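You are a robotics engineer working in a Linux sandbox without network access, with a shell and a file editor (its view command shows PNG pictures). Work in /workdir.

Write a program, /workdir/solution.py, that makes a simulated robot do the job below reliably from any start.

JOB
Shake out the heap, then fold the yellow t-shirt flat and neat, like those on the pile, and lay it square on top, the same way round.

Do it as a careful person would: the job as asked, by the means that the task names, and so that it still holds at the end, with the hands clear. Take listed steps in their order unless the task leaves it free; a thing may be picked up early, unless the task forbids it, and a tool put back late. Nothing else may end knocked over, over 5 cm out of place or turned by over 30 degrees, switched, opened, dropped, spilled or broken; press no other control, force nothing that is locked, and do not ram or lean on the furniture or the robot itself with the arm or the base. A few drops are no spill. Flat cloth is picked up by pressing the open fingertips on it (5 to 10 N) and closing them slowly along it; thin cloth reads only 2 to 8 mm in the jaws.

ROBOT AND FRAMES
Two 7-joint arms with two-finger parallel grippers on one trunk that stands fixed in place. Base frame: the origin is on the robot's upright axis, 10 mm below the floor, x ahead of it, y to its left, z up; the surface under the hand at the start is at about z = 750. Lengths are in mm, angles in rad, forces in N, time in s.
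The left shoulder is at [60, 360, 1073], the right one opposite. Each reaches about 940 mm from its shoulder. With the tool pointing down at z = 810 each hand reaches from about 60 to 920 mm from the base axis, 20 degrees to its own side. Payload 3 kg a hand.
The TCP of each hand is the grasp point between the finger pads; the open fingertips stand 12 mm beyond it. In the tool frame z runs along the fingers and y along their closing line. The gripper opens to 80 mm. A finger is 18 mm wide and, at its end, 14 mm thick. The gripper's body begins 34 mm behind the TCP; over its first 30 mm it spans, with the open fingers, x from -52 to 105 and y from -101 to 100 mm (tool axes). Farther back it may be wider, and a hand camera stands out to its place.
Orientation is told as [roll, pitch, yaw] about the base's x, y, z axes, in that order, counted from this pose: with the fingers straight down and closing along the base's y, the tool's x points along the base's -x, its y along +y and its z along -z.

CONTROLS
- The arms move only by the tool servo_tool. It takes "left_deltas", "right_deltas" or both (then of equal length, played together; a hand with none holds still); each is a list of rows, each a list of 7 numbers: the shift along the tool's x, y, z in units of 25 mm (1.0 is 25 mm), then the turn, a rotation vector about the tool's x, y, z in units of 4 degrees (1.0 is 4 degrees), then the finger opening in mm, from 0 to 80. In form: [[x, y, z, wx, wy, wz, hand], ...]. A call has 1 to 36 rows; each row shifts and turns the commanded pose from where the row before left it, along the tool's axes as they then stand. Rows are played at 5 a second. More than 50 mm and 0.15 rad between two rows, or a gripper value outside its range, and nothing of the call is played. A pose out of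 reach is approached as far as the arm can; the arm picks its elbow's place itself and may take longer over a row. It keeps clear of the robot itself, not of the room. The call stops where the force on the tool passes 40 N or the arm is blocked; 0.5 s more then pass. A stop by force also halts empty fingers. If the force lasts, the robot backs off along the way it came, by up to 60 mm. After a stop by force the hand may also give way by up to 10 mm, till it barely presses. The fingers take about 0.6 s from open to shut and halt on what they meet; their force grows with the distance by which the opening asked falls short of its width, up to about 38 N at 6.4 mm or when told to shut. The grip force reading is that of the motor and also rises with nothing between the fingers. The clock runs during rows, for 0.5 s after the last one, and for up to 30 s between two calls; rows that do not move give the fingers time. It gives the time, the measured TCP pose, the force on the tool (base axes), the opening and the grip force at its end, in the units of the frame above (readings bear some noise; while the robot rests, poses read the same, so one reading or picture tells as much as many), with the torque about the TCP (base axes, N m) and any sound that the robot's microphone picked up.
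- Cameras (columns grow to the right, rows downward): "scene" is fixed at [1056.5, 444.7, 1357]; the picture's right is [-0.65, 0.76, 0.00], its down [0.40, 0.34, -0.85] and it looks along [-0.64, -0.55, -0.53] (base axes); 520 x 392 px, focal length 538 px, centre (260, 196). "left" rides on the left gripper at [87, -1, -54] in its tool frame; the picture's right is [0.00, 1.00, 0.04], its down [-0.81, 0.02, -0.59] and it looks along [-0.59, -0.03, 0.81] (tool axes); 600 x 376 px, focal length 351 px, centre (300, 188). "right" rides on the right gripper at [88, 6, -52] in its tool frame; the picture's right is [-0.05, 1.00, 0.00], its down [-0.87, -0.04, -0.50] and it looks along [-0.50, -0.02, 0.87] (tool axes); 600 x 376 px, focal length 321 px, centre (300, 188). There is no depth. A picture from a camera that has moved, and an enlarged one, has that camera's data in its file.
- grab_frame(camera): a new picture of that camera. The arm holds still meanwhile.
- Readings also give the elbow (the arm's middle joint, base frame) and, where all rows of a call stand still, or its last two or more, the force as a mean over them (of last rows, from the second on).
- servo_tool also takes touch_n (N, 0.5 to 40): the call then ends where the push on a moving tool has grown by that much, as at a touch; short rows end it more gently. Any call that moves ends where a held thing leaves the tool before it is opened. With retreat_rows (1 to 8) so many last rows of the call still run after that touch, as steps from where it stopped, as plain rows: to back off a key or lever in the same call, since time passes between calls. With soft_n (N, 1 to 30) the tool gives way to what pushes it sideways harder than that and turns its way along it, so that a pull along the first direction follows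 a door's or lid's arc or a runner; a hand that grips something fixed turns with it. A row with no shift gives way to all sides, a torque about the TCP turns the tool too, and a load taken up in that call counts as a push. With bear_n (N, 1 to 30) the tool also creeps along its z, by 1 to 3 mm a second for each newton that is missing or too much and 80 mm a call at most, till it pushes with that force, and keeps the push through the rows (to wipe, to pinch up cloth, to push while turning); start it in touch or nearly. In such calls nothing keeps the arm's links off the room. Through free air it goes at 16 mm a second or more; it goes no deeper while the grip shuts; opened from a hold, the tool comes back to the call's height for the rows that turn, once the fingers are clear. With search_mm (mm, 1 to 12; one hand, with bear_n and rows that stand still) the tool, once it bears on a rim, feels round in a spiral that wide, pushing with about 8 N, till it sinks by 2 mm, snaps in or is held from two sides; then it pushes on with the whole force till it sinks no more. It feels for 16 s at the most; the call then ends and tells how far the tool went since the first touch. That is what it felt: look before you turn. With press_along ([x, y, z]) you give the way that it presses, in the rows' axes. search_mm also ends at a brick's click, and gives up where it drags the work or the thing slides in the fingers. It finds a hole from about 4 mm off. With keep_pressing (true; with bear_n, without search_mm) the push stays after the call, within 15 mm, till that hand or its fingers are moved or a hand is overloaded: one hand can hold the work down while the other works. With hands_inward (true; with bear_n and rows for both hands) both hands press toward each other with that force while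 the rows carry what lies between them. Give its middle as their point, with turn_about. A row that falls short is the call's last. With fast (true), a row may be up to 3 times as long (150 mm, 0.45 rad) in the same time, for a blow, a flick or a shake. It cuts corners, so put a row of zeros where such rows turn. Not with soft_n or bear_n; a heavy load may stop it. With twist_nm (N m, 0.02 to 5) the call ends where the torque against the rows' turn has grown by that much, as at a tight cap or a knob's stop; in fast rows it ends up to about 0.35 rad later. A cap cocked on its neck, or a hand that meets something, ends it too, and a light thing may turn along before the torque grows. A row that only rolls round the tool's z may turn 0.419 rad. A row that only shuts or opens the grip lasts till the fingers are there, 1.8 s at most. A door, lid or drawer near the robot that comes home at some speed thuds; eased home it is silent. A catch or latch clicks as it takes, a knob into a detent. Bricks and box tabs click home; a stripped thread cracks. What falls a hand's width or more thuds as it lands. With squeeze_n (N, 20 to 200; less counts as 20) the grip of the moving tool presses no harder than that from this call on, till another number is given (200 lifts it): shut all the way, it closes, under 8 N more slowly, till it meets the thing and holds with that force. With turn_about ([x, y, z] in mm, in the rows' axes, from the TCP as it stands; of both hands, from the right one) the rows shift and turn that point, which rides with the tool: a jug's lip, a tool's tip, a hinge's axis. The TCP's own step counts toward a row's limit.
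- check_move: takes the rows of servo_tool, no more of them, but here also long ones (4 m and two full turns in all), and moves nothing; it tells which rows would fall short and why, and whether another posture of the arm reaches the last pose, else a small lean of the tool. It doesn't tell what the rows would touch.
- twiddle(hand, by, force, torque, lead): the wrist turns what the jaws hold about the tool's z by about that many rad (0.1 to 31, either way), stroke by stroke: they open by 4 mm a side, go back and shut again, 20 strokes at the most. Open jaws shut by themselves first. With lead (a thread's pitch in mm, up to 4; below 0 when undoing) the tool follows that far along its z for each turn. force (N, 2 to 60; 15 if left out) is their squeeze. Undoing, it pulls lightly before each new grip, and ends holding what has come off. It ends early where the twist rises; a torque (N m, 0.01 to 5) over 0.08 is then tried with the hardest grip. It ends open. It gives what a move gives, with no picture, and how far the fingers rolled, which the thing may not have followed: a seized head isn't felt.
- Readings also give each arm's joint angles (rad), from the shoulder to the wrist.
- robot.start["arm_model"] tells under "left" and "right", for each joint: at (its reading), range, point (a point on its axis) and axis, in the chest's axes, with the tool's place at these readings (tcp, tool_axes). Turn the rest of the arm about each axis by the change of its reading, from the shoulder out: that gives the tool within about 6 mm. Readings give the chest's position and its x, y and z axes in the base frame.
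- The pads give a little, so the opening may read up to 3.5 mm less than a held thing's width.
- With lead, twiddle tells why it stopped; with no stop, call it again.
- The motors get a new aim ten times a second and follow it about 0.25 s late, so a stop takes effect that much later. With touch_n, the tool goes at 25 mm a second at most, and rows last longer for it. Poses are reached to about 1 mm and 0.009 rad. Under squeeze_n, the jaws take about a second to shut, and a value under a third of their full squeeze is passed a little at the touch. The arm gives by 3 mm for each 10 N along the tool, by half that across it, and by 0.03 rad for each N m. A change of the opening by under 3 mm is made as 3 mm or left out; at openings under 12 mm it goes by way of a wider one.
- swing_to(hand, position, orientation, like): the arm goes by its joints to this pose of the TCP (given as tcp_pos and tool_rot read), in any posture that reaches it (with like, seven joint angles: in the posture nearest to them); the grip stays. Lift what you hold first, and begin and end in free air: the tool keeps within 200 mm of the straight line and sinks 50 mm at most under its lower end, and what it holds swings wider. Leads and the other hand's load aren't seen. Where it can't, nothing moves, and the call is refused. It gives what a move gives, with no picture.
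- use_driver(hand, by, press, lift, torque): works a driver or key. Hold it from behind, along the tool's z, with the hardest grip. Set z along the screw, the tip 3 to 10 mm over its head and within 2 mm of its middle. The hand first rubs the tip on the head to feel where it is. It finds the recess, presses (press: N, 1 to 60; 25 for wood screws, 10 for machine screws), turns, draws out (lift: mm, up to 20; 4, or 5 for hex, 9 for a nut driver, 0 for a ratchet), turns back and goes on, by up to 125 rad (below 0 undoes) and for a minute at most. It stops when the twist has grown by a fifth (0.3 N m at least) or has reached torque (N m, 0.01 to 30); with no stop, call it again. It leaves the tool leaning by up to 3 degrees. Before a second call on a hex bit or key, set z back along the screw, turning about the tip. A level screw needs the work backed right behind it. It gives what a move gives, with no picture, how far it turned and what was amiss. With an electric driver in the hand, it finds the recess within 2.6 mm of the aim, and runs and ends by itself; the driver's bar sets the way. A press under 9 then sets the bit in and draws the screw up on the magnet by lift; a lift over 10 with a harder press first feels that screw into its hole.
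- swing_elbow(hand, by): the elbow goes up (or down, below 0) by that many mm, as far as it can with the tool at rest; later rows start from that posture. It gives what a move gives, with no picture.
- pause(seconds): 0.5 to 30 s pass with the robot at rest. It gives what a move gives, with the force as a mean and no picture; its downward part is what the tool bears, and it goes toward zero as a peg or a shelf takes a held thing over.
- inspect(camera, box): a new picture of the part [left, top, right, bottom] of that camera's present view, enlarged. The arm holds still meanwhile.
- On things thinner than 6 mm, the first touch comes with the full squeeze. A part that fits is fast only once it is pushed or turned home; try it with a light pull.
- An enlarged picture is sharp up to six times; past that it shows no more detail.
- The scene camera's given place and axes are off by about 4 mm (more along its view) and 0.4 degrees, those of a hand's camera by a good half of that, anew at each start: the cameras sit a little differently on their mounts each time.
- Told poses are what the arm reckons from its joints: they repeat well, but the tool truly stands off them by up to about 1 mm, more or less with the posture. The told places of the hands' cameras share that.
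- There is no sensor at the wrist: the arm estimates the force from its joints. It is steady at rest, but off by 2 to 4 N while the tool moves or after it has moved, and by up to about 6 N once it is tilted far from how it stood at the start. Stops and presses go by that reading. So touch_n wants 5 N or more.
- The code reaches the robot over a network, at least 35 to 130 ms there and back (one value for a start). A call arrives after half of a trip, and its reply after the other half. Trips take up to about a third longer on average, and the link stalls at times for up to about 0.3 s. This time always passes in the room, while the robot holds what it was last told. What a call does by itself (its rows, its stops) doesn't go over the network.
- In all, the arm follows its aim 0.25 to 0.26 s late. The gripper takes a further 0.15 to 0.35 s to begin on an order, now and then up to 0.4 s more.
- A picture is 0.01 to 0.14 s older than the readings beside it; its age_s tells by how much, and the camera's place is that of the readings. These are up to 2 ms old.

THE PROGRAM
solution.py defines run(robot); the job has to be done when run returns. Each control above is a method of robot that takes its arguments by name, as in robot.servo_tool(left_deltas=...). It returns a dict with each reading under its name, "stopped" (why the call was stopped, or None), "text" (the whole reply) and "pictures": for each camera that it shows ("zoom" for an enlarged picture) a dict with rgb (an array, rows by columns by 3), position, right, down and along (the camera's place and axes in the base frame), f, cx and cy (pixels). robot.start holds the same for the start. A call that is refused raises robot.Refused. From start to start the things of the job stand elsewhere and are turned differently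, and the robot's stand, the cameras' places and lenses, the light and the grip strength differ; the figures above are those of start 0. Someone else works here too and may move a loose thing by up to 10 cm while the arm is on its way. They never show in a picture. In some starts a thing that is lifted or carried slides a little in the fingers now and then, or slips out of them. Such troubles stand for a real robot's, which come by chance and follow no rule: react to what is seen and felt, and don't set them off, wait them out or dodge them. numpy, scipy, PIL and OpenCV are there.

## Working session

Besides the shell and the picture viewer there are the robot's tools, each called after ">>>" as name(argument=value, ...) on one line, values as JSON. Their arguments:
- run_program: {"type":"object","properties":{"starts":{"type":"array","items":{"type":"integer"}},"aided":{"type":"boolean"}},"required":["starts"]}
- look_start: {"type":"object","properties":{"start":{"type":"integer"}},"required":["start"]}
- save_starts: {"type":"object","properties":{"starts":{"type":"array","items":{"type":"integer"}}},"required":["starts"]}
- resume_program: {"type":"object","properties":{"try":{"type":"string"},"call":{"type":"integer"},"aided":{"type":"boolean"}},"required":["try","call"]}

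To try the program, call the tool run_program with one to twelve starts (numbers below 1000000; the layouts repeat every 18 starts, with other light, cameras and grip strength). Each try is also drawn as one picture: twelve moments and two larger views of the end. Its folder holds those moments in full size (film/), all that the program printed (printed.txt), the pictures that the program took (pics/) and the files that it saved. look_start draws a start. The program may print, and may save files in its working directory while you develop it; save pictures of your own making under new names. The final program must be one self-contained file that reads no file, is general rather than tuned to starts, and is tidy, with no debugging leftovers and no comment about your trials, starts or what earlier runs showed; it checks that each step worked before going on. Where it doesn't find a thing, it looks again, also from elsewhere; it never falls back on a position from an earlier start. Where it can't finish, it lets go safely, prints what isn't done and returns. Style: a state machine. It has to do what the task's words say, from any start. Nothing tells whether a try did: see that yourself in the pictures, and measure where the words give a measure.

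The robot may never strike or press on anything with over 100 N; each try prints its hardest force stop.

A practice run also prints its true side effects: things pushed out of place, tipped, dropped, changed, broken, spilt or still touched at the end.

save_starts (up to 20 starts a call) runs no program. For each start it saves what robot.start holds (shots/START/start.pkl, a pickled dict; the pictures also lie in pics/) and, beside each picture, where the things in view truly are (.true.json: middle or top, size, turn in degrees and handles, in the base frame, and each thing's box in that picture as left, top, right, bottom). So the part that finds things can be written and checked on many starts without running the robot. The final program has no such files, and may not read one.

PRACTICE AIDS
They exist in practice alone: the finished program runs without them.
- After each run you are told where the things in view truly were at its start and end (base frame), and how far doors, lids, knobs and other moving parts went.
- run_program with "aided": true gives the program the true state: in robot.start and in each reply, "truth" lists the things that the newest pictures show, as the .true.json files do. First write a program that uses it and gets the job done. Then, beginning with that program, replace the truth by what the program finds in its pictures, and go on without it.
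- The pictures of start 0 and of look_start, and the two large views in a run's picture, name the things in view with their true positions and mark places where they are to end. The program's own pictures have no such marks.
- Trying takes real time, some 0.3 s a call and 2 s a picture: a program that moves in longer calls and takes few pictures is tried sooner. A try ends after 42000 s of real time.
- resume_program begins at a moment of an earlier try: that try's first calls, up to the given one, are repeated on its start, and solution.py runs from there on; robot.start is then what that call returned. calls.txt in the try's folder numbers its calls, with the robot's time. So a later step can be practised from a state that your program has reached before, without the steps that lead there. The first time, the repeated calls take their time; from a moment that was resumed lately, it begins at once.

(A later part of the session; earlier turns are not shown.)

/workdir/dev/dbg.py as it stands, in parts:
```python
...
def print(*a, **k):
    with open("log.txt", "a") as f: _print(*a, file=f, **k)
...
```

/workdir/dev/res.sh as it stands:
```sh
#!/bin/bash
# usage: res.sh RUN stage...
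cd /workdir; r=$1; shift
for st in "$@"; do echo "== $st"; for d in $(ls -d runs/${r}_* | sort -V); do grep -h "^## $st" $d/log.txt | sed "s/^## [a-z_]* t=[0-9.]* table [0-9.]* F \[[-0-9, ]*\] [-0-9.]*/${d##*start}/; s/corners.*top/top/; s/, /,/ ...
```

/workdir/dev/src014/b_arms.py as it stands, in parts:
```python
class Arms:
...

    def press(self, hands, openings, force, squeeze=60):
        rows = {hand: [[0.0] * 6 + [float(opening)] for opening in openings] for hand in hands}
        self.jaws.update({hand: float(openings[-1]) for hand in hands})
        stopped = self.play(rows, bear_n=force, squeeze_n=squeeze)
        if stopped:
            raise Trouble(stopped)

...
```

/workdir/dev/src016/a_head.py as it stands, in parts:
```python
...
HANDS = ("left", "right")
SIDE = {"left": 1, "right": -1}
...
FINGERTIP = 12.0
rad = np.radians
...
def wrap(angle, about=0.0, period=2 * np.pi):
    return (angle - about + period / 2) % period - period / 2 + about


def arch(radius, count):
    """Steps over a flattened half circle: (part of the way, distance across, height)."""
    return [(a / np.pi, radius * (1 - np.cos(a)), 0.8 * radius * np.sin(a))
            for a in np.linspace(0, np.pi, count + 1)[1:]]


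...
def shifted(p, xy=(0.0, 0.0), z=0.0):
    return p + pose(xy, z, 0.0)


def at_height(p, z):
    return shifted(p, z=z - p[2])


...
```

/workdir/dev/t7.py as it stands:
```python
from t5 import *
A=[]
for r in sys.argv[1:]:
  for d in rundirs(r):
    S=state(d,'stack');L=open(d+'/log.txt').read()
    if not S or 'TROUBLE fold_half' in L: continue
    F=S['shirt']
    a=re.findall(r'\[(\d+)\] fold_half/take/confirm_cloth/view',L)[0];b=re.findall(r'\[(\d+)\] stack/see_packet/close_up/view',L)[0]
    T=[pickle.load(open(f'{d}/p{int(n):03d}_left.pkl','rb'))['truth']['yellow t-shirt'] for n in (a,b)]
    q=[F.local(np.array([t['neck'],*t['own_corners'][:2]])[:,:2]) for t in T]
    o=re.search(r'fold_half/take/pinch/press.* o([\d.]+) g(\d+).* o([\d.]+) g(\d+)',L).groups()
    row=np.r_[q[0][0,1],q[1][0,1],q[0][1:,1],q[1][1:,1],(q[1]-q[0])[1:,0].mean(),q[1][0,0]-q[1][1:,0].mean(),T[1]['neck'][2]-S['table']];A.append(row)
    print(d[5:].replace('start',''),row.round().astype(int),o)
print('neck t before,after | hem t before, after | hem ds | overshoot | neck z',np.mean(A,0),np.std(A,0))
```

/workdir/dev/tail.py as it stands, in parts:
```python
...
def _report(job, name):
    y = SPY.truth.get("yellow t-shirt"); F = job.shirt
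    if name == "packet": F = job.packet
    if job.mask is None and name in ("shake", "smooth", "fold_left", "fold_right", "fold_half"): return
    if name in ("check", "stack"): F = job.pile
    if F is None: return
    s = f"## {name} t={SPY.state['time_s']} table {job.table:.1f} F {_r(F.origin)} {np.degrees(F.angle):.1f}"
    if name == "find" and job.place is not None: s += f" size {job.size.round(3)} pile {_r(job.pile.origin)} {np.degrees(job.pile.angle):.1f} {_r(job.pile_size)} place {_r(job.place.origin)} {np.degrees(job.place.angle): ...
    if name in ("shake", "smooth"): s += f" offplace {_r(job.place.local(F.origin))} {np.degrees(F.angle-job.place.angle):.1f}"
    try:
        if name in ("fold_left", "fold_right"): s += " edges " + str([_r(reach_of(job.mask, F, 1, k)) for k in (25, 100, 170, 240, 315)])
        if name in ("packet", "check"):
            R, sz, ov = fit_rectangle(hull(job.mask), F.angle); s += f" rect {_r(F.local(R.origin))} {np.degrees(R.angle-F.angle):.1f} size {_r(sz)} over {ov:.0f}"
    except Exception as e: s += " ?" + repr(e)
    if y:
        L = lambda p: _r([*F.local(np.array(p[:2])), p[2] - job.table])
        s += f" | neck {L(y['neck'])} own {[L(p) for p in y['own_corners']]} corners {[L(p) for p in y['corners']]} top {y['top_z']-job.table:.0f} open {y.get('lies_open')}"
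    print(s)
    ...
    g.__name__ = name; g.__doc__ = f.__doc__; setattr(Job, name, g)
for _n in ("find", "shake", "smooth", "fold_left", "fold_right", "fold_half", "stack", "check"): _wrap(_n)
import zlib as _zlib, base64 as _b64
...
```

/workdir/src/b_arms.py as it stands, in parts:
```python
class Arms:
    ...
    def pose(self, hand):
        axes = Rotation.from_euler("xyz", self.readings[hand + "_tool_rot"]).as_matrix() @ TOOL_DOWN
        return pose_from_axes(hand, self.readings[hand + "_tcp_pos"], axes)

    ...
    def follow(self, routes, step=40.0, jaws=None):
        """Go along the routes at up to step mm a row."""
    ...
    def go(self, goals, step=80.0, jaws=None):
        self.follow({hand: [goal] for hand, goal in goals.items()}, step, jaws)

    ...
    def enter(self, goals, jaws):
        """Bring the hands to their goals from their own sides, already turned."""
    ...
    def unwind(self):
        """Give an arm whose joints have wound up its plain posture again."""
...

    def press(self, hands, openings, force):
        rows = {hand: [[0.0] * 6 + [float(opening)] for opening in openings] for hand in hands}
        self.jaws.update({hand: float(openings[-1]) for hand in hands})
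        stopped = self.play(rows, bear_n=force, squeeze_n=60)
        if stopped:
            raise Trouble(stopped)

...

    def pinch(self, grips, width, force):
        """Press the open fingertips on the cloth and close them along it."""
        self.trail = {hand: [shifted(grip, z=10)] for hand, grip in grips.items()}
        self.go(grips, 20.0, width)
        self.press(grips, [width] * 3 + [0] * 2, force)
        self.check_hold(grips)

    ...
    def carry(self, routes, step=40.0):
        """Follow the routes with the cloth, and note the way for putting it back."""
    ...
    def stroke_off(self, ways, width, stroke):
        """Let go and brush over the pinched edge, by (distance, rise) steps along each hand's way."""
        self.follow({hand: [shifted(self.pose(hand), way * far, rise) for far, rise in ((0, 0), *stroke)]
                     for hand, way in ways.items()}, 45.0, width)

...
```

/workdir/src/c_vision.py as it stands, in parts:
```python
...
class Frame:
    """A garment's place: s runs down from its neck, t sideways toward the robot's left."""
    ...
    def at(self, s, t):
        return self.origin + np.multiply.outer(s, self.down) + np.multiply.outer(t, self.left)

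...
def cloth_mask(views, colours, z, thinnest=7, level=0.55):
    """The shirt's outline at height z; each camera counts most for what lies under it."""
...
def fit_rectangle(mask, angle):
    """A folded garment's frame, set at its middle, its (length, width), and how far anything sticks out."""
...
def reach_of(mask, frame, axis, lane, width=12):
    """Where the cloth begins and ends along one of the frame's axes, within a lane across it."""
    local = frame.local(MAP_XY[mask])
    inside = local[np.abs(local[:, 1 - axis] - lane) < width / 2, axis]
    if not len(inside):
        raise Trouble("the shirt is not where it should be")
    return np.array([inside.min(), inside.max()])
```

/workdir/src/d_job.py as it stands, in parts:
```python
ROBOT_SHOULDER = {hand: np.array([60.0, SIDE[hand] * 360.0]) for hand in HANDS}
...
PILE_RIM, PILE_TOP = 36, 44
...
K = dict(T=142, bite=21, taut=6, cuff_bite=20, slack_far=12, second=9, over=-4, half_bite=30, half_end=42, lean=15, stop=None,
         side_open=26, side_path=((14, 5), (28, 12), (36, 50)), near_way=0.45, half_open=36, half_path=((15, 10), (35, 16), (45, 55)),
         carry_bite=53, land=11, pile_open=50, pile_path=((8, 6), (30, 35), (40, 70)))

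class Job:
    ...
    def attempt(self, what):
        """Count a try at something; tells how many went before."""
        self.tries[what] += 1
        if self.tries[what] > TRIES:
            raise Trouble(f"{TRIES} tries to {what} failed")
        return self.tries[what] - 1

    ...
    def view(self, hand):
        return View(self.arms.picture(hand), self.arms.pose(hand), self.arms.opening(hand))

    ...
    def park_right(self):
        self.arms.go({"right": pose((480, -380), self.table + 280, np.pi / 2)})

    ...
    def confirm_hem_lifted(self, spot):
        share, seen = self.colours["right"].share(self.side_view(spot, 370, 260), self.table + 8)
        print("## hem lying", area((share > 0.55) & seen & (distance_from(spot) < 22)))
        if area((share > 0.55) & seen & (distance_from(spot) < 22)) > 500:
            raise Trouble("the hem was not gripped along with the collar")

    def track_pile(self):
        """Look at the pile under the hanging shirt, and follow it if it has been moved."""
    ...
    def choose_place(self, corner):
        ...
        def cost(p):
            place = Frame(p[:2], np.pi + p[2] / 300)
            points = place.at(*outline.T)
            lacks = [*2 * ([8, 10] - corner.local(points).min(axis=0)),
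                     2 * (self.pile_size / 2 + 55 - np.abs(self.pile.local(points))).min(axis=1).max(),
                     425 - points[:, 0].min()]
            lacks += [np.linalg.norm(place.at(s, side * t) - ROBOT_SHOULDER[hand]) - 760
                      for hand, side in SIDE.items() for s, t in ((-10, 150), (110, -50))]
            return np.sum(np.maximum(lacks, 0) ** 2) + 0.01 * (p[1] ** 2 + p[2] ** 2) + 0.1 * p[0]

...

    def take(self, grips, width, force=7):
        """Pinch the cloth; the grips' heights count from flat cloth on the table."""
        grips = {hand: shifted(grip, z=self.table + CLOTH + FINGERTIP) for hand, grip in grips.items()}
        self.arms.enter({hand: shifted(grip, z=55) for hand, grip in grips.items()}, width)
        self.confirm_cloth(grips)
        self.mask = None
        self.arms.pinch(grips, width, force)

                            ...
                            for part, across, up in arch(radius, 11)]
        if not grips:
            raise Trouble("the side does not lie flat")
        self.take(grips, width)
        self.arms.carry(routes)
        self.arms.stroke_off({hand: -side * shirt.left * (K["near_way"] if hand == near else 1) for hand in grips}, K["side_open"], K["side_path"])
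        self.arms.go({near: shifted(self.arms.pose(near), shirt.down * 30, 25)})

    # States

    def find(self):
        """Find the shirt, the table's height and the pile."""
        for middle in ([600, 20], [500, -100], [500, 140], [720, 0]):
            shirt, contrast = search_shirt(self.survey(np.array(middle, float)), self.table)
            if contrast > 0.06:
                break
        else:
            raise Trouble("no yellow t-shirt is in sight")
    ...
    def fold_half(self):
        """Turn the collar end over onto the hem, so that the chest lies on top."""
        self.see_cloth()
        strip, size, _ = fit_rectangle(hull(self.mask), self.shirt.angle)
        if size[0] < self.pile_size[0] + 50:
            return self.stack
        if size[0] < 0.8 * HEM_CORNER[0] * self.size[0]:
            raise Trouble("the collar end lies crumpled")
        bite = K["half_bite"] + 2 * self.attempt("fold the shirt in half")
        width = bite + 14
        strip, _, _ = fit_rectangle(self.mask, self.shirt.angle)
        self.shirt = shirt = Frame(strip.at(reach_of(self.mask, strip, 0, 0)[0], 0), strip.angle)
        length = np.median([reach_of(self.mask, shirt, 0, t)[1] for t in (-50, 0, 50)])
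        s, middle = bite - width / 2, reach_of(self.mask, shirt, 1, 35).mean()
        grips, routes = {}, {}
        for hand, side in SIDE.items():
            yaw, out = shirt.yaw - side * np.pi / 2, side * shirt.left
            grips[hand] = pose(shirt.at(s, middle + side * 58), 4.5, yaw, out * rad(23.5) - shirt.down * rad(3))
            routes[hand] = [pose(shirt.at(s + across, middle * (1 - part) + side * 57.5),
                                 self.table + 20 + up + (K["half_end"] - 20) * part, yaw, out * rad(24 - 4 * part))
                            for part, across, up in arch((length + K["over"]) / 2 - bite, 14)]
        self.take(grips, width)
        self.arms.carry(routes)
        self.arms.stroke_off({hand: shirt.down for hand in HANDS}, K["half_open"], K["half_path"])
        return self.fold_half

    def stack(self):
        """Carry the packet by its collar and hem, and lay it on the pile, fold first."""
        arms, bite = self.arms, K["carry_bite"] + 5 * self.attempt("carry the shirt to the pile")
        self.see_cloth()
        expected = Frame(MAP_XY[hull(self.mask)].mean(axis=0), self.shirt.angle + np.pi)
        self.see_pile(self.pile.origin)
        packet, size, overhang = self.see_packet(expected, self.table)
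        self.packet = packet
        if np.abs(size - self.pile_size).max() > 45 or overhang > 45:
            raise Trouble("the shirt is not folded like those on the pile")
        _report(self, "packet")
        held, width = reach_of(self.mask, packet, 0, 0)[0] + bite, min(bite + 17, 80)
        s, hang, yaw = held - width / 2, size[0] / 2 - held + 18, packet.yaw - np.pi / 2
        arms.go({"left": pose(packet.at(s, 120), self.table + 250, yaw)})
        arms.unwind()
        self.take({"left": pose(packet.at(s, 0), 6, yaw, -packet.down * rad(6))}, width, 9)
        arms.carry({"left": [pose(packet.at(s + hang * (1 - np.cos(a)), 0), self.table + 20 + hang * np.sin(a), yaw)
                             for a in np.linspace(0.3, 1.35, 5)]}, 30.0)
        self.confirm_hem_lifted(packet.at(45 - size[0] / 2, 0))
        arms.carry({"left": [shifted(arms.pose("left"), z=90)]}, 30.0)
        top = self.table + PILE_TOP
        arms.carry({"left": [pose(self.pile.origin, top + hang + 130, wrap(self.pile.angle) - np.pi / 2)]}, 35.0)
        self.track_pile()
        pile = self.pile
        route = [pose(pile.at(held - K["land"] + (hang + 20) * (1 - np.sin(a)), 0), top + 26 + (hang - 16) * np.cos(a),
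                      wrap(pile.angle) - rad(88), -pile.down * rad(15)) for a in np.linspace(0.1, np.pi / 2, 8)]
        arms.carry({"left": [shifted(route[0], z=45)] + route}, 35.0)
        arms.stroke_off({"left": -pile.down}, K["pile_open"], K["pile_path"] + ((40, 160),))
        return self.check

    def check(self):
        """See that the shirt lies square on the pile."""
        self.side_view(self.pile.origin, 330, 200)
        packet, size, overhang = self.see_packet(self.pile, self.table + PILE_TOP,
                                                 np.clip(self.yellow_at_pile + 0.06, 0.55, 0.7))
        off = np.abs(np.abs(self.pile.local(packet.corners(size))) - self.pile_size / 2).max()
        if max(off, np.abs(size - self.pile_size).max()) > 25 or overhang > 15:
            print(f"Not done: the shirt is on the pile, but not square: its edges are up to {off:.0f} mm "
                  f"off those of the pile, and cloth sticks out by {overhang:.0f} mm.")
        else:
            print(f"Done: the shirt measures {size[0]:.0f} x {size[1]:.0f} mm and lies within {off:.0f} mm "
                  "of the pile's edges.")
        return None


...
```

```bash
cd /workdir && python3 - <<'EOF'
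p='src/b_arms.py';s=open(p).read()
s=s.replace('''    def press(self, hands, openings, force):
        rows''','''    def press(self, hands, openings, force, squeeze=60):
        """Bear down where the hands stand while the jaws go through these openings."""
        rows''').replace('bear_n=force, squeeze_n=60)','bear_n=force, squeeze_n=squeeze)')
s=s.replace('''    def pinch(self, grips, width, force):
        """Press the open fingertips on the cloth and close them along it."""
''','''    def pinch(self, grips, width, force, thick):
        """Press the open fingertips on the cloth and close them along it.

        A limited squeeze shuts slowly but may stop short in many layers; these are gathered in steps instead.
        """
''').replace('''        self.press(grips, [width] * 3 + [0] * 2, force)
        self.check_hold''','''        if thick:
            self.press(grips, [width, width, *np.linspace(width, 20, int(width / 14)), 0, 0], force, 200)
        else:
            self.press(grips, [width] * 3 + [0] * 2, force)
        self.check_hold''')
open(p,'w').write(s)

p='src/d_job.py';s=open(p).read()
s=s.replace('425 - points','438 - points')
s=s.replace('def take(self, grips, width, force=7):','def take(self, grips, width, force=7, thick=False):').replace('self.arms.pinch(grips, width, force)','self.arms.pinch(grips, width, force, thick)')
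s=s.replace('''    # States
''','''    def draw_nearer(self, s, distance):
        """Press two fingertips on the strip and slide it toward the robot."""
        self.attempt("draw the shirt into reach")
        self.mask = None
        touch = pose(self.shirt.at(s, 0), self.table + 12 + FINGERTIP, self.shirt.yaw - np.pi)
        self.park_right()
        self.arms.enter({"left": shifted(touch, z=50)}, 80)
        self.arms.go({"left": touch}, 20.0)
        self.arms.press(["left"], [80] * 3, 6)
        drawn = shifted(self.arms.pose("left"), self.shirt.down * distance)
        self.arms.follow({"left": [drawn, shifted(drawn, z=50)]}, 12.0)

    # States
''')
a=s.index('        bite = K["half_bite"]');b=s.index('    def stack')
s=s[:a]+'''        strip, _, _ = fit_rectangle(self.mask, self.shirt.angle)
        self.shirt = shirt = Frame(strip.at(reach_of(self.mask, strip, 0, 0)[0], 0), strip.angle)
        length = np.median([reach_of(self.mask, shirt, 0, t)[1] for t in (-50, 0, 50)])
        middle = reach_of(self.mask, shirt, 1, 35).mean()
        stretch = max(np.linalg.norm(shirt.at(8, middle + side * 58) - ROBOT_SHOULDER[hand])
                      for hand, side in SIDE.items())
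        if stretch > K["reach"]:
            self.draw_nearer(length - 80, stretch - K["reach"] + 10)
            return self.fold_half
        bite = K["half_bite"] + 2 * self.attempt("fold the shirt in half")
        width = bite + 14
        s, steps = bite - width / 2, arch((length + K["over"]) / 2 - bite, 14)

        def route(steps, t_from, t_to):
            return {hand: [pose(shirt.at(s + across, t + side * 57.5), self.table + 20 + up + (K["half_end"] - 20) * part,
                                shirt.yaw - side * np.pi / 2, side * shirt.left * rad(24 - K["unlean"] * part))
                           for (part, across, up), t in zip(steps, np.linspace(t_from, t_to, len(steps)))]
                    for hand, side in SIDE.items()}

        self.take({hand: pose(shirt.at(s, middle + side * 58), 4.5, shirt.yaw - side * np.pi / 2,
                              side * shirt.left * rad(23.5) - shirt.down * rad(3))
                   for hand, side in SIDE.items()}, width, thick=True)
        self.arms.carry(route(steps[:7], middle, middle))
        lying = cloth_mask({hand: self.view(hand) for hand in HANDS}, self.colours, self.table + 5)
        hem = np.clip(reach_of(lying, shirt, 1, length - 45, 30).mean(), -18, 18)
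        print("## hem at", round(hem), reach_of(lying, shirt, 1, length - 45, 30).round())
        self.arms.carry(route(steps[7:], middle, hem))
        self.arms.stroke_off({hand: shirt.down for hand in HANDS}, K["half_open"], K["half_path"])
        return self.fold_half

'''+s[b:]
a=s.index('        held, width = reach_of');b=s.index('    def check(')
s=s[:a]+'''        by = K["by"]
        held, width = (reach_of(self.mask, packet, 0, 0)[0] if by > 0 else -size[0] / 2) + bite, min(bite + 17, 80)
        s, hang, yaw = held - width / 2, size[0] / 2 - held + 18, packet.yaw - np.pi / 2
        arms.go({"left": pose(packet.at(by * s, 120), self.table + 250, yaw)})
        arms.unwind()
        self.take({"left": pose(packet.at(by * s, 0), 6, yaw, -by * packet.down * rad(6))}, width, 9, K["thick"])
        arms.carry({"left": [pose(packet.at(by * (s + hang * (1 - np.cos(a))), 0), self.table + 20 + hang * np.sin(a), yaw)
                             for a in np.linspace(0.3, 1.35, 5)]}, 30.0)
        if by > 0:
            self.confirm_hem_lifted(packet.at(40 - size[0] / 2, 0))
        arms.carry({"left": [shifted(arms.pose("left"), z=90)]}, 30.0)
        top = self.table + PILE_TOP
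        arms.carry({"left": [pose(self.pile.origin, top + hang + 130, wrap(self.pile.angle) - np.pi / 2)]}, 35.0)
        self.track_pile()
        pile = self.pile
        route = [pose(pile.at(by * (held - K["land"] + (hang + 20) * (1 - np.sin(a))), 0), top + 26 + (hang - 16) * np.cos(a),
                      wrap(pile.angle) - rad(88), -by * pile.down * rad(K["lean"])) for a in np.linspace(0.1, np.pi / 2, 8)]
        arms.carry({"left": [shifted(route[0], z=45)] + route}, 35.0)
        arms.stroke_off({"left": -by * pile.down}, K["pile_open"], K["pile_path"])
        return self.flatten

    def flatten(self):
        """Pat the shirt flat on the pile, from the fold to the collar."""
        yaw = wrap(self.pile.angle, -np.pi / 2, np.pi)
        for s, opening in K["pats"]:
            touch = pose(self.pile.at(s, 0), self.table + PILE_TOP + 12 + FINGERTIP, yaw)
            self.arms.follow({"left": [at_height(self.arms.pose("left"), touch[2] + 60), shifted(touch, z=60)]})
            self.arms.follow({"left": [shifted(touch, z=60), touch]}, 25.0, opening)
            self.arms.press(["left"], [opening] * 3, 8)
        self.arms.go({"left": shifted(self.arms.pose("left"), z=170)})
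        return self.check

'''+s[b:]
s=s.replace('carry_bite=53, land=11,','carry_bite=50, land=13, by=1, thick=False, reach=800, unlean=1, pats=((66, 80), (60, 20), (15, 40), (-15, 70), (-20, 20), (-50, 80), (-60, 30)),').replace('over=-4','over=-12')
open(p,'w').write(s)
EOF
sed -i 's/"stack", "check"): _wrap/"stack", "flatten", "check"): _wrap/; s/if name in ("check", "stack"): F/if name in ("check", "stack", "flatten"): F/' dev/dbg.py
cat > dev/var.py <<'EOF'
F=dict(by=-1,carry_bite=44,lean=3,over=-6,land=12)
VARIANTS={"all":dict(),
2:dict(), 3:dict(), 9:dict(), 13:dict(thick=True), 17:dict(thick=True), 0:dict(carry_bite=44),
12:dict(F), 16:dict(F), 4:dict(F), 119:dict(F), 10:dict(F,thick=True), 1:dict(F,thick=True,lean=0,reach=770)}
EOF
dev/build.sh && python3 dev/mock2.py 0
```

```text
1048 solution.py
## variant {} {'carry_bite': 44}
## find t=17.9 table 750.0 F [445, 49] 344.0 size [1. 1.] pile [626, 383] 283.3 [169, 158] place [781, 0] 180.0 
## confirm [(3123, 0.0), (2138, 0.0), (3492, 0.0), (2176, 0.0)]
## stray 0.6
## smooth t=37.6 table 750.0 F [781, 0] 180.0 offplace [0, 0] -0.0 
## confirm [(4644, 0.0), (1376, 1.0), (2601, 0.0), (1456, 1.0)]
## fold_left t=49.8 table 750.0 F [781, 0] 180.0 edges [[-123, 60], [-207, 76], [-134, 76], [-134, 76], [-134, 76]] 
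## confirm [(5133, 0.01), (1392, 0.44), (3009, 0.0), (1435, 1.0)]
## fold_right t=62.0 table 750.0 F [781, 0] 180.0 edges [[-60, 60], [-77, 76], [-77, 76], [-77, 76], [-77, 76]] 
## confirm [(4216, 0.0), (1369, 1.0), (5155, 0.24), (1366, 0.0)]
## hem at 0 [-76.  77.]
## fold_half t=75.0 table 750.0 F [780, 0] 180.0 
## packet t=80.2 table 750.0 F [516, 0] 360.0 rect [0, 0] 0.0 size [168, 153] over 0 
## confirm [(2430, 0.0), (2105, 0.01)]
## hem lying 1527.75
## pile UNSEEN
## stack t=106.5 table 750.0 F [626, 383] 283.3 
## check t=140.9 table 750.0 F [626, 383] 283.3 rect [0, 0] 0.3 size [170, 156] over 0 
wall 2
```

>>> run_program(starts=[2,3,9,13,17,0,12,16,4,119,10,1], aided=true)

```text
start 2: the program ran to its end; ended at 208 s after 132 calls; force stops 0; side effects: none; picture: runs/018_start2/film.png
truly, at the start (base frame, mm): yellow t-shirt middle [678.0, 6.0, 750.0], its own corners (two of the hem, then the upper outer ends) [[892.0, -68.0, 750.0], [811.0, 189.0, 752.0], [531.0, 179.0, 751.0], [657.0, -219.0, 751.0]], the middle of its top edge [524.0, -42.0, 749.0], 100% lying open; folded blue t-shirt middle [619.0, 399.0, 784.0]; folded green t-shirt middle [619.0, 390.0, 765.0]; linen board middle [619.0, 391.0, 752.0], turned 132.0 degrees
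truly, at the end (base frame, mm): yellow t-shirt middle [624.0, 409.0, 799.0], its own corners (two of the hem, then the upper outer ends) [[586.0, 335.0, 799.0], [540.0, 383.0, 801.0], [622.0, 356.0, 798.0], [656.0, 428.0, 791.0]], the middle of its top edge [569.0, 344.0, 795.0], 28% lying open; folded blue t-shirt middle [619.0, 399.0, 779.0]; folded green t-shirt middle [619.0, 390.0, 764.0]; linen board middle [619.0, 391.0, 752.0], turned 132.0 degrees
wall 2055

start 3: the program ran to its end; ended at 199 s after 129 calls; force stops 0; side effects: none; picture: runs/018_start3/film.png
truly, at the start (base frame, mm): yellow t-shirt middle [556.0, 27.0, 734.0], its own corners (two of the hem, then the upper outer ends) [[769.0, -51.0, 734.0], [692.0, 207.0, 736.0], [413.0, 203.0, 735.0], [531.0, -198.0, 735.0]], the middle of its top edge [402.0, -19.0, 733.0], 100% lying open; linen board middle [503.0, 395.0, 736.0], turned 119.0 degrees
truly, at the end (base frame, mm): yellow t-shirt middle [524.0, 410.0, 784.0], its own corners (two of the hem, then the upper outer ends) [[536.0, 410.0, 781.0], [510.0, 443.0, 777.0], [523.0, 367.0, 786.0], [477.0, 421.0, 787.0]], the middle of its top edge [439.0, 386.0, 779.0], 27% lying open; folded blue t-shirt middle [506.0, 402.0, 764.0]; folded green t-shirt middle [504.0, 394.0, 748.0]; linen board middle [503.0, 395.0, 736.0], turned 119.0 degrees
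wall 2087

start 9: the program ran to its end; ended at 191 s after 122 calls; force stops 0; side effects: none; picture: runs/018_start9/film.png
truly, at the start (base frame, mm): yellow t-shirt middle [660.0, 36.0, 737.0], its own corners (two of the hem, then the upper outer ends) [[841.0, -101.0, 737.0], [844.0, 168.0, 739.0], [575.0, 246.0, 738.0], [570.0, -172.0, 738.0]], the middle of its top edge [499.0, 38.0, 737.0], 100% lying open; folded blue t-shirt middle [565.0, 433.0, 772.0]; folded green t-shirt middle [564.0, 424.0, 752.0]; linen board middle [563.0, 425.0, 739.0], turned 126.0 degrees
truly, at the end (base frame, mm): yellow t-shirt middle [565.0, 429.0, 784.0], its own corners (two of the hem, then the upper outer ends) [[529.0, 374.0, 779.0], [499.0, 433.0, 780.0], [554.0, 389.0, 793.0], [562.0, 379.0, 784.0]], the middle of its top edge [485.0, 376.0, 773.0], 30% lying open; folded blue t-shirt middle [565.0, 433.0, 766.0]; folded green t-shirt middle [564.0, 424.0, 751.0]; linen board middle [563.0, 425.0, 739.0], turned 126.0 degrees
wall 2121

start 13: the program ran to its end; ended at 202 s after 122 calls; force stops 0; side effects: none; picture: runs/018_start13/film.png
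truly, at the start (base frame, mm): yellow t-shirt middle [536.0, 26.0, 742.0], its own corners (two of the hem, then the upper outer ends) [[674.0, -154.0, 742.0], [749.0, 105.0, 745.0], [510.0, 251.0, 743.0], [394.0, -150.0, 743.0]], the middle of its top edge [382.0, 71.0, 742.0], 100% lying open; folded blue t-shirt middle [593.0, 429.0, 777.0]; folded green t-shirt middle [587.0, 423.0, 757.0]; linen board middle [588.0, 424.0, 744.0], turned 84.0 degrees
truly, at the end (base frame, mm): yellow t-shirt middle [601.0, 426.0, 790.0], its own corners (two of the hem, then the upper outer ends) [[526.0, 408.0, 789.0], [541.0, 452.0, 793.0], [557.0, 396.0, 794.0], [575.0, 458.0, 789.0]], the middle of its top edge [526.0, 440.0, 783.0], 27% lying open; folded blue t-shirt middle [594.0, 429.0, 771.0]; folded green t-shirt middle [587.0, 423.0, 756.0]; linen board middle [588.0, 424.0, 744.0], turned 84.0 degrees
wall 2154

start 17: the program ran to its end; ended at 192 s after 123 calls; force stops 0; side effects: none; picture: runs/018_start17/film.png
truly, at the start (base frame, mm): yellow t-shirt middle [485.0, 33.0, 741.0], its own corners (two of the hem, then the upper outer ends) [[665.0, -104.0, 741.0], [669.0, 165.0, 743.0], [400.0, 244.0, 742.0], [394.0, -174.0, 742.0]], the middle of its top edge [324.0, 36.0, 740.0], 100% lying open; folded blue t-shirt middle [500.0, 427.0, 775.0]; folded green t-shirt middle [501.0, 418.0, 756.0]; linen board middle [500.0, 419.0, 743.0], turned 136.0 degrees
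truly, at the end (base frame, mm): yellow t-shirt middle [504.0, 430.0, 791.0], its own corners (two of the hem, then the upper outer ends) [[471.0, 366.0, 794.0], [448.0, 407.0, 790.0], [505.0, 378.0, 792.0], [468.0, 440.0, 794.0]], the middle of its top edge [446.0, 378.0, 784.0], 29% lying open; folded blue t-shirt middle [500.0, 427.0, 771.0]; folded green t-shirt middle [501.0, 419.0, 755.0]; linen board middle [500.0, 419.0, 743.0], turned 136.0 degrees
wall 2047

start 0: the program ran to its end; ended at 187 s after 121 calls; force stops 0; side effects: none; picture: runs/018_start0/film.png
truly, at the start (base frame, mm): yellow t-shirt middle [601.0, 2.0, 752.0], its own corners (two of the hem, then the upper outer ends) [[742.0, -176.0, 752.0], [812.0, 84.0, 754.0], [571.0, 226.0, 753.0], [462.0, -177.0, 753.0]], the middle of its top edge [446.0, 44.0, 752.0], 100% lying open; folded blue t-shirt middle [628.0, 384.0, 787.0]; folded green t-shirt middle [621.0, 388.0, 767.0]; linen board middle [622.0, 388.0, 754.0], turned 13.0 degrees
truly, at the end (base frame, mm): yellow t-shirt middle [632.0, 369.0, 803.0], its own corners (two of the hem, then the upper outer ends) [[580.0, 434.0, 797.0], [665.0, 410.0, 792.0], [591.0, 417.0, 810.0], [625.0, 399.0, 801.0]], the middle of its top edge [616.0, 460.0, 796.0], 31% lying open; linen board middle [622.0, 388.0, 754.0], turned 13.0 degrees
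wall 2052

start 12: the program ran to its end; ended at 181 s after 119 calls; force stops 0; side effects: none; picture: runs/018_start12/film.png
truly, at the start (base frame, mm): yellow t-shirt middle [576.0, 35.0, 737.0], its own corners (two of the hem, then the upper outer ends) [[758.0, -99.0, 737.0], [758.0, 170.0, 739.0], [488.0, 244.0, 737.0], [489.0, -174.0, 738.0]], the middle of its top edge [415.0, 34.0, 736.0], 100% lying open; folded blue t-shirt middle [579.0, 411.0, 771.0]; folded green t-shirt middle [574.0, 405.0, 752.0]; linen board middle [574.0, 405.0, 738.0], turned 90.0 degrees
truly, at the end (base frame, mm): yellow t-shirt middle [594.0, 408.0, 785.0], its own corners (two of the hem, then the upper outer ends) [[526.0, 384.0, 787.0], [517.0, 433.0, 786.0], [559.0, 375.0, 787.0], [580.0, 401.0, 777.0]], the middle of its top edge [501.0, 406.0, 786.0], 30% lying open; folded blue t-shirt middle [580.0, 411.0, 766.0]; folded green t-shirt middle [574.0, 405.0, 750.0]; linen board middle [574.0, 405.0, 738.0], turned 90.0 degrees
wall 1994

start 16: the program ran to its end; ended at 212 s after 133 calls; force stops 0; side effects: none; picture: runs/018_start16/film.png
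truly, at the start (base frame, mm): yellow t-shirt middle [564.0, 2.0, 740.0], its own corners (two of the hem, then the upper outer ends) [[765.0, -102.0, 740.0], [722.0, 164.0, 742.0], [444.0, 194.0, 741.0], [511.0, -219.0, 741.0]], the middle of its top edge [405.0, -24.0, 739.0], 100% lying open; folded blue t-shirt middle [530.0, 425.0, 774.0]; folded green t-shirt middle [522.0, 420.0, 755.0]; linen board middle [523.0, 421.0, 742.0], turned 72.0 degrees
truly, at the end (base frame, mm): yellow t-shirt middle [545.0, 418.0, 789.0], its own corners (two of the hem, then the upper outer ends) [[476.0, 411.0, 783.0], [503.0, 462.0, 778.0], [488.0, 407.0, 792.0], [528.0, 436.0, 784.0]], the middle of its top edge [459.0, 462.0, 786.0], 30% lying open; linen board middle [523.0, 421.0, 742.0], turned 72.0 degrees
TROUBLE stack the shirt seems to have moved
wall 2155

start 4: the program ran to its end; ended at 179 s after 119 calls; force stops 0; side effects: none; picture: runs/018_start4/film.png
truly, at the start (base frame, mm): yellow t-shirt middle [632.0, 6.0, 739.0], its own corners (two of the hem, then the upper outer ends) [[850.0, -57.0, 739.0], [756.0, 196.0, 741.0], [477.0, 172.0, 740.0], [622.0, -220.0, 740.0]], the middle of its top edge [481.0, -49.0, 738.0], 100% lying open; folded blue t-shirt middle [488.0, 354.0, 773.0]; folded green t-shirt middle [485.0, 346.0, 754.0]; linen board middle [485.0, 347.0, 741.0], turned 108.0 degrees
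truly, at the end (base frame, mm): yellow t-shirt middle [505.0, 366.0, 788.0], its own corners (two of the hem, then the upper outer ends) [[472.0, 321.0, 777.0], [468.0, 366.0, 780.0], [473.0, 335.0, 788.0], [466.0, 385.0, 788.0]], the middle of its top edge [413.0, 337.0, 785.0], 29% lying open; folded blue t-shirt middle [489.0, 354.0, 769.0]; folded green t-shirt middle [485.0, 346.0, 753.0]; linen board middle [485.0, 347.0, 741.0], turned 108.0 degrees
wall 1950

start 119: the program ran to its end; ended at 186 s after 120 calls; force stops 0; side effects: none; picture: runs/018_start119/film.png
truly, at the start (base frame, mm): yellow t-shirt middle [512.0, -13.0, 745.0], its own corners (two of the hem, then the upper outer ends) [[683.0, -162.0, 745.0], [704.0, 107.0, 748.0], [441.0, 202.0, 746.0], [408.0, -215.0, 746.0]], the middle of its top edge [352.0, 0.0, 745.0], 100% lying open; folded blue t-shirt middle [501.0, 416.0, 780.0]; folded green t-shirt middle [494.0, 411.0, 761.0]; linen board middle [495.0, 412.0, 747.0], turned 80.0 degrees
truly, at the end (base frame, mm): yellow t-shirt middle [514.0, 410.0, 793.0], its own corners (two of the hem, then the upper outer ends) [[444.0, 406.0, 794.0], [447.0, 444.0, 794.0], [483.0, 375.0, 797.0], [511.0, 402.0, 785.0]], the middle of its top edge [426.0, 411.0, 791.0], 27% lying open; folded blue t-shirt middle [501.0, 417.0, 774.0]; folded green t-shirt middle [494.0, 411.0, 759.0]; linen board middle [495.0, 412.0, 747.0], turned 80.0 degrees
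wall 1913

start 10: the program ran to its end; ended at 193 s after 126 calls; force stops 0; side effects: none; picture: runs/018_start10/film.png
truly, at the start (base frame, mm): yellow t-shirt middle [596.0, 22.0, 738.0], its own corners (two of the hem, then the upper outer ends) [[774.0, -118.0, 737.0], [782.0, 151.0, 740.0], [515.0, 234.0, 738.0], [502.0, -184.0, 739.0]], the middle of its top edge [435.0, 27.0, 737.0], 100% lying open; folded blue t-shirt middle [632.0, 469.0, 772.0]; folded green t-shirt middle [625.0, 465.0, 753.0]; linen board middle [625.0, 466.0, 739.0], turned 64.0 degrees
truly, at the end (base frame, mm): yellow t-shirt middle [643.0, 462.0, 784.0], its own corners (two of the hem, then the upper outer ends) [[593.0, 491.0, 787.0], [597.0, 509.0, 783.0], [615.0, 444.0, 783.0], [652.0, 476.0, 775.0]], the middle of its top edge [563.0, 485.0, 780.0], 25% lying open; folded blue t-shirt middle [633.0, 469.0, 766.0]; folded green t-shirt middle [625.0, 466.0, 751.0]; linen board middle [625.0, 466.0, 739.0], turned 64.0 degrees
wall 2114

start 1: the program ran to its end; ended at 242 s after 155 calls; force stops 0; side effects: none; picture: runs/018_start1/film.png
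truly, at the start (base frame, mm): yellow t-shirt middle [677.0, 28.0, 736.0], its own corners (two of the hem, then the upper outer ends) [[817.0, -150.0, 736.0], [888.0, 110.0, 738.0], [647.0, 253.0, 737.0], [537.0, -151.0, 737.0]], the middle of its top edge [522.0, 70.0, 735.0], 100% lying open; folded blue t-shirt middle [748.0, 481.0, 770.0]; folded green t-shirt middle [740.0, 477.0, 751.0]; linen board middle [741.0, 478.0, 738.0], turned 64.0 degrees
truly, at the end (base frame, mm): yellow t-shirt middle [779.0, 461.0, 782.0], its own corners (two of the hem, then the upper outer ends) [[729.0, 459.0, 779.0], [742.0, 494.0, 783.0], [731.0, 466.0, 788.0], [739.0, 440.0, 781.0]], the middle of its top edge [695.0, 508.0, 782.0], 30% lying open; folded blue t-shirt middle [748.0, 481.0, 766.0]; folded green t-shirt middle [740.0, 477.0, 750.0]; linen board middle [741.0, 478.0, 738.0], turned 64.0 degrees
wall 2105
```

```bash
cd /workdir && dev/res.sh 018 packet check; python3 dev/t7.py 018; for d in $(ls -d runs/018_* | sort -V); do echo "-- ${d##*start}" $(grep -h "^## pile [AU]\|^## hem\|^Done\|^Not done" $d/log.txt | sed 's/## //; s/the shirt measures//; s/mm and lies within/off/; s/mm of the pile.s edges.//; s/the shirt is on the pile, but not square: its edges are up to//; s/mm off those of the pile, and cloth sticks out by/out/; s/, /,/g' | head -8) draw $(grep -c "draw_nearer/press" $d/log.txt) $(grep -h NOTE $d/log.txt | grep -v feel_down | sed 's/ t=.*NOTE//' | cut -c1-150 | head -2); done; W=2000 python3 dev/tops.py 018 240 stack:left:1 check:left:-1
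```

```text
== packet
0 rect 0,0 0.0 size 157,168 over 6 | neck -77,8,30 own -65,-23,12 -66,40,11 -40,-28,15 -23,2,10 top 56
1 rect 0,0 0.0 size 177,162 over 5 | neck -74,2,0 own -48,-39,8 -48,14,8 -27,-25,18 -29,-38,8 top 34
2 rect 0,0 0.0 size 172,167 over 5 | neck -72,-2,16 own -55,-23,16 -55,35,10 -21,-34,16 53,-10,4 top 47
3 rect 0,0 0.0 size 153,155 over 4 | neck -44,18,21 own -67,-33,10 -66,27,10 -3,-31,12 -27,31,11 top 49
4 rect 0,0 0.0 size 170,165 over 4 | neck -78,7,1 own -46,-45,8 -39,29,12 -21,-21,9 -24,32,14 top 32
9 rect 0,0 0.0 size 147,158 over 2 | neck -32,-6,38 own -66,-23,10 -59,36,9 -35,-25,18 -33,-38,9 top 56
10 rect 0,0 0.0 size 133,147 over 21 | neck -63,-6,8 own -45,-4,16 -38,25,13 -1,-27,19 17,11,5 top 43
12 rect 0,0 0.0 size 163,167 over 8 | neck -80,7,29 own -58,-27,15 -57,27,13 -21,-32,17 -2,-13,5 top 53
13 rect 0,0 0.0 size 161,158 over 3 | neck -73,7,11 own -67,-26,12 -60,20,11 -36,-33,15 -26,26,11 top 41
16 rect 0,0 0.0 size 172,163 over 9 | neck -81,10,33 own -56,-35,9 -52,20,10 -33,-36,16 -20,5,5 top 51
16 rect 0,0 0.0 size 171,163 over 9 | neck -81,11,33 own -57,-34,9 -53,20,10 -34,-36,16 -21,5,5 top 51
17 rect 0,0 0.0 size 169,157 over 3 | neck -77,8,9 own -58,-23,11 -47,27,12 -24,-30,13 -10,38,10 top 52
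119 rect 0,0 0.0 size 164,152 over 4 | neck -75,-5,11 own -64,-25,10 -55,26,10 -17,-38,18 1,-12,4 top 40
== check
0 rect 5,-1 -3.5 size 182,164 over 4 | neck -77,8,46 own -60,-33,47 -17,44,42 -41,-27,60 -15,2,51 top 74
1 rect 20,0 -2.4 size 174,158 over 5 | neck -59,0,48 own -8,-29,44 -11,8,48 -9,-22,54 10,-42,46 top 68
2 rect 1,3 5.0 size 173,160 over 7 | neck -71,-6,47 own -64,-25,51 -66,42,53 -23,-33,50 50,-3,43 top 72
3 rect 6,-2 -4.0 size 171,146 over 9 | neck -64,20,47 own 32,-8,49 26,34,45 -1,-39,54 -14,31,55 top 72
4 rect 4,10 -0.8 size 173,149 over 6 | neck -74,5,48 own -23,-28,40 -13,16,43 -18,-15,51 -9,34,51 top 70
9 rect -9,0 -3.3 size 179,158 over 3 | neck -100,4,38 own -66,-24,44 -55,42,45 -37,-26,58 -36,-39,49 top 66
10 rect 0,-3 3.4 size 147,145 over 5 | neck -69,-16,45 own -44,2,52 -48,20,48 -4,-31,48 15,13,40 top 70
12 rect 3,-4 2.5 size 172,162 over 5 | neck -76,-3,52 own -52,-25,53 -60,24,52 -19,-34,53 3,-9,43 top 75
13 rect 2,0 -0.3 size 165,157 over 5 | neck -72,7,43 own -69,-25,49 -58,21,53 -37,-34,54 -25,30,49 top 70
16 rect 4,2 -5.3 size 179,159 over 4 | neck -78,16,49 own -46,-28,46 -37,29,41 -34,-28,55 -5,13,47 top 72
17 rect -2,-2 -1.4 size 173,160 over 3 | neck -71,8,45 own -63,-18,55 -49,26,51 -30,-35,53 -11,35,55 top 69
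119 rect 3,-5 5.4 size 166,149 over 4 | neck -72,-16,47 own -53,-18,50 -57,20,50 -10,-42,53 13,-10,41 top 67
018_0 [  1   1 -31  34 -30  33 -19  12  30] ('4.4', '38', '3.8', '14')
018_1 [ -5  15 -28  24 -27  26 -20  26   0] ('4.6', '23', '4.7', '23')
018_2 [  2  -7 -29  28 -27  31 -18  17  16] ('4.0', '45', '1.8', '10')
018_3 [  6  21 -39  27 -30  30 -17 -23  21] ('3.6', '29', '3.8', '5')
018_4 [ -9  16 -44  30 -38  35 -20  35   1] ('3.8', '40', '4.6', '40')
018_9 [ -7 -11 -37  34 -29  30 -18 -31  38] ('3.2', '38', '4.4', '38')
018_10 [-10  -9 -19  23  -7  23 -21  20   8] ('3.8', '40', '3.4', '13')
018_12 [  1  11 -34  23 -25  29 -22  22  29] ('3.7', '24', '2.0', '24')
018_13 [  2  13 -27  22 -21  25 -20   9  11] ('3.8', '33', '3.2', '10')
018_16 [  1  19 -29  23 -27  27 -20  26  33] ('3.7', '30', '4.6', '9')
018_17 [  5   9 -30  26 -22  27 -22  25   9] ('3.7', '43', '3.5', '12')
018_119 [ -3  -8 -33  27 -28  23 -16  16  11] ('4.6', '24', '3.6', '25')
neck t before,after | hem t before, after | hem ds | overshoot | neck z [ -1.29   5.77 -31.8   26.68 -26.05  28.21 -19.46  12.79  17.22] [ 5.1  11.27  6.18  4.04  7.05  3.7   1.79 19.02 12.19]
-- 0 hem at 2 [-88. 92.] hem lying 0.0 Done: 182 x 164 off 16 draw 0
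-- 1 hem at 18 [-80. 409.] Not done: 25 out 5 mm. draw 4
-- 2 hem at 2 [-87. 91.] hem lying 0.0 Done: 173 x 160 off 11 draw 1 [53] fold_right/fold_side left hand out of reach, approached as far as the arm can: row 1 (row 1: the arm would meet the other arm; short by 10.0 mm
-- 3 hem at 5 [-86. 97.] hem lying 364.5 Done: 171 x 146 off 14 draw 0
-- 4 hem at 18 [-96. 308.] Done: 173 x 149 off 15 draw 0
-- 9 hem at 1 [-87. 89.] hem lying 0.0 Done: 179 x 158 off 19 draw 0
-- 10 hem at -3 [-79. 74.] Done: 147 x 145 off 15 draw 0
-- 12 hem at 9 [-87. 105.] Done: 172 x 162 off 10 draw 0
-- 13 hem at 8 [-78. 95.] hem lying 0.0 Done: 165 x 157 off 5 draw 0
-- 16 hem at 18 [-93. 311.] Done: 179 x 159 off 15 draw 0
-- 17 hem at 11 [-79. 101.] hem lying 0.0 Done: 173 x 160 off 6 draw 0
-- 119 hem at 5 [-81. 90.] Done: 166 x 149 off 17 draw 0
```

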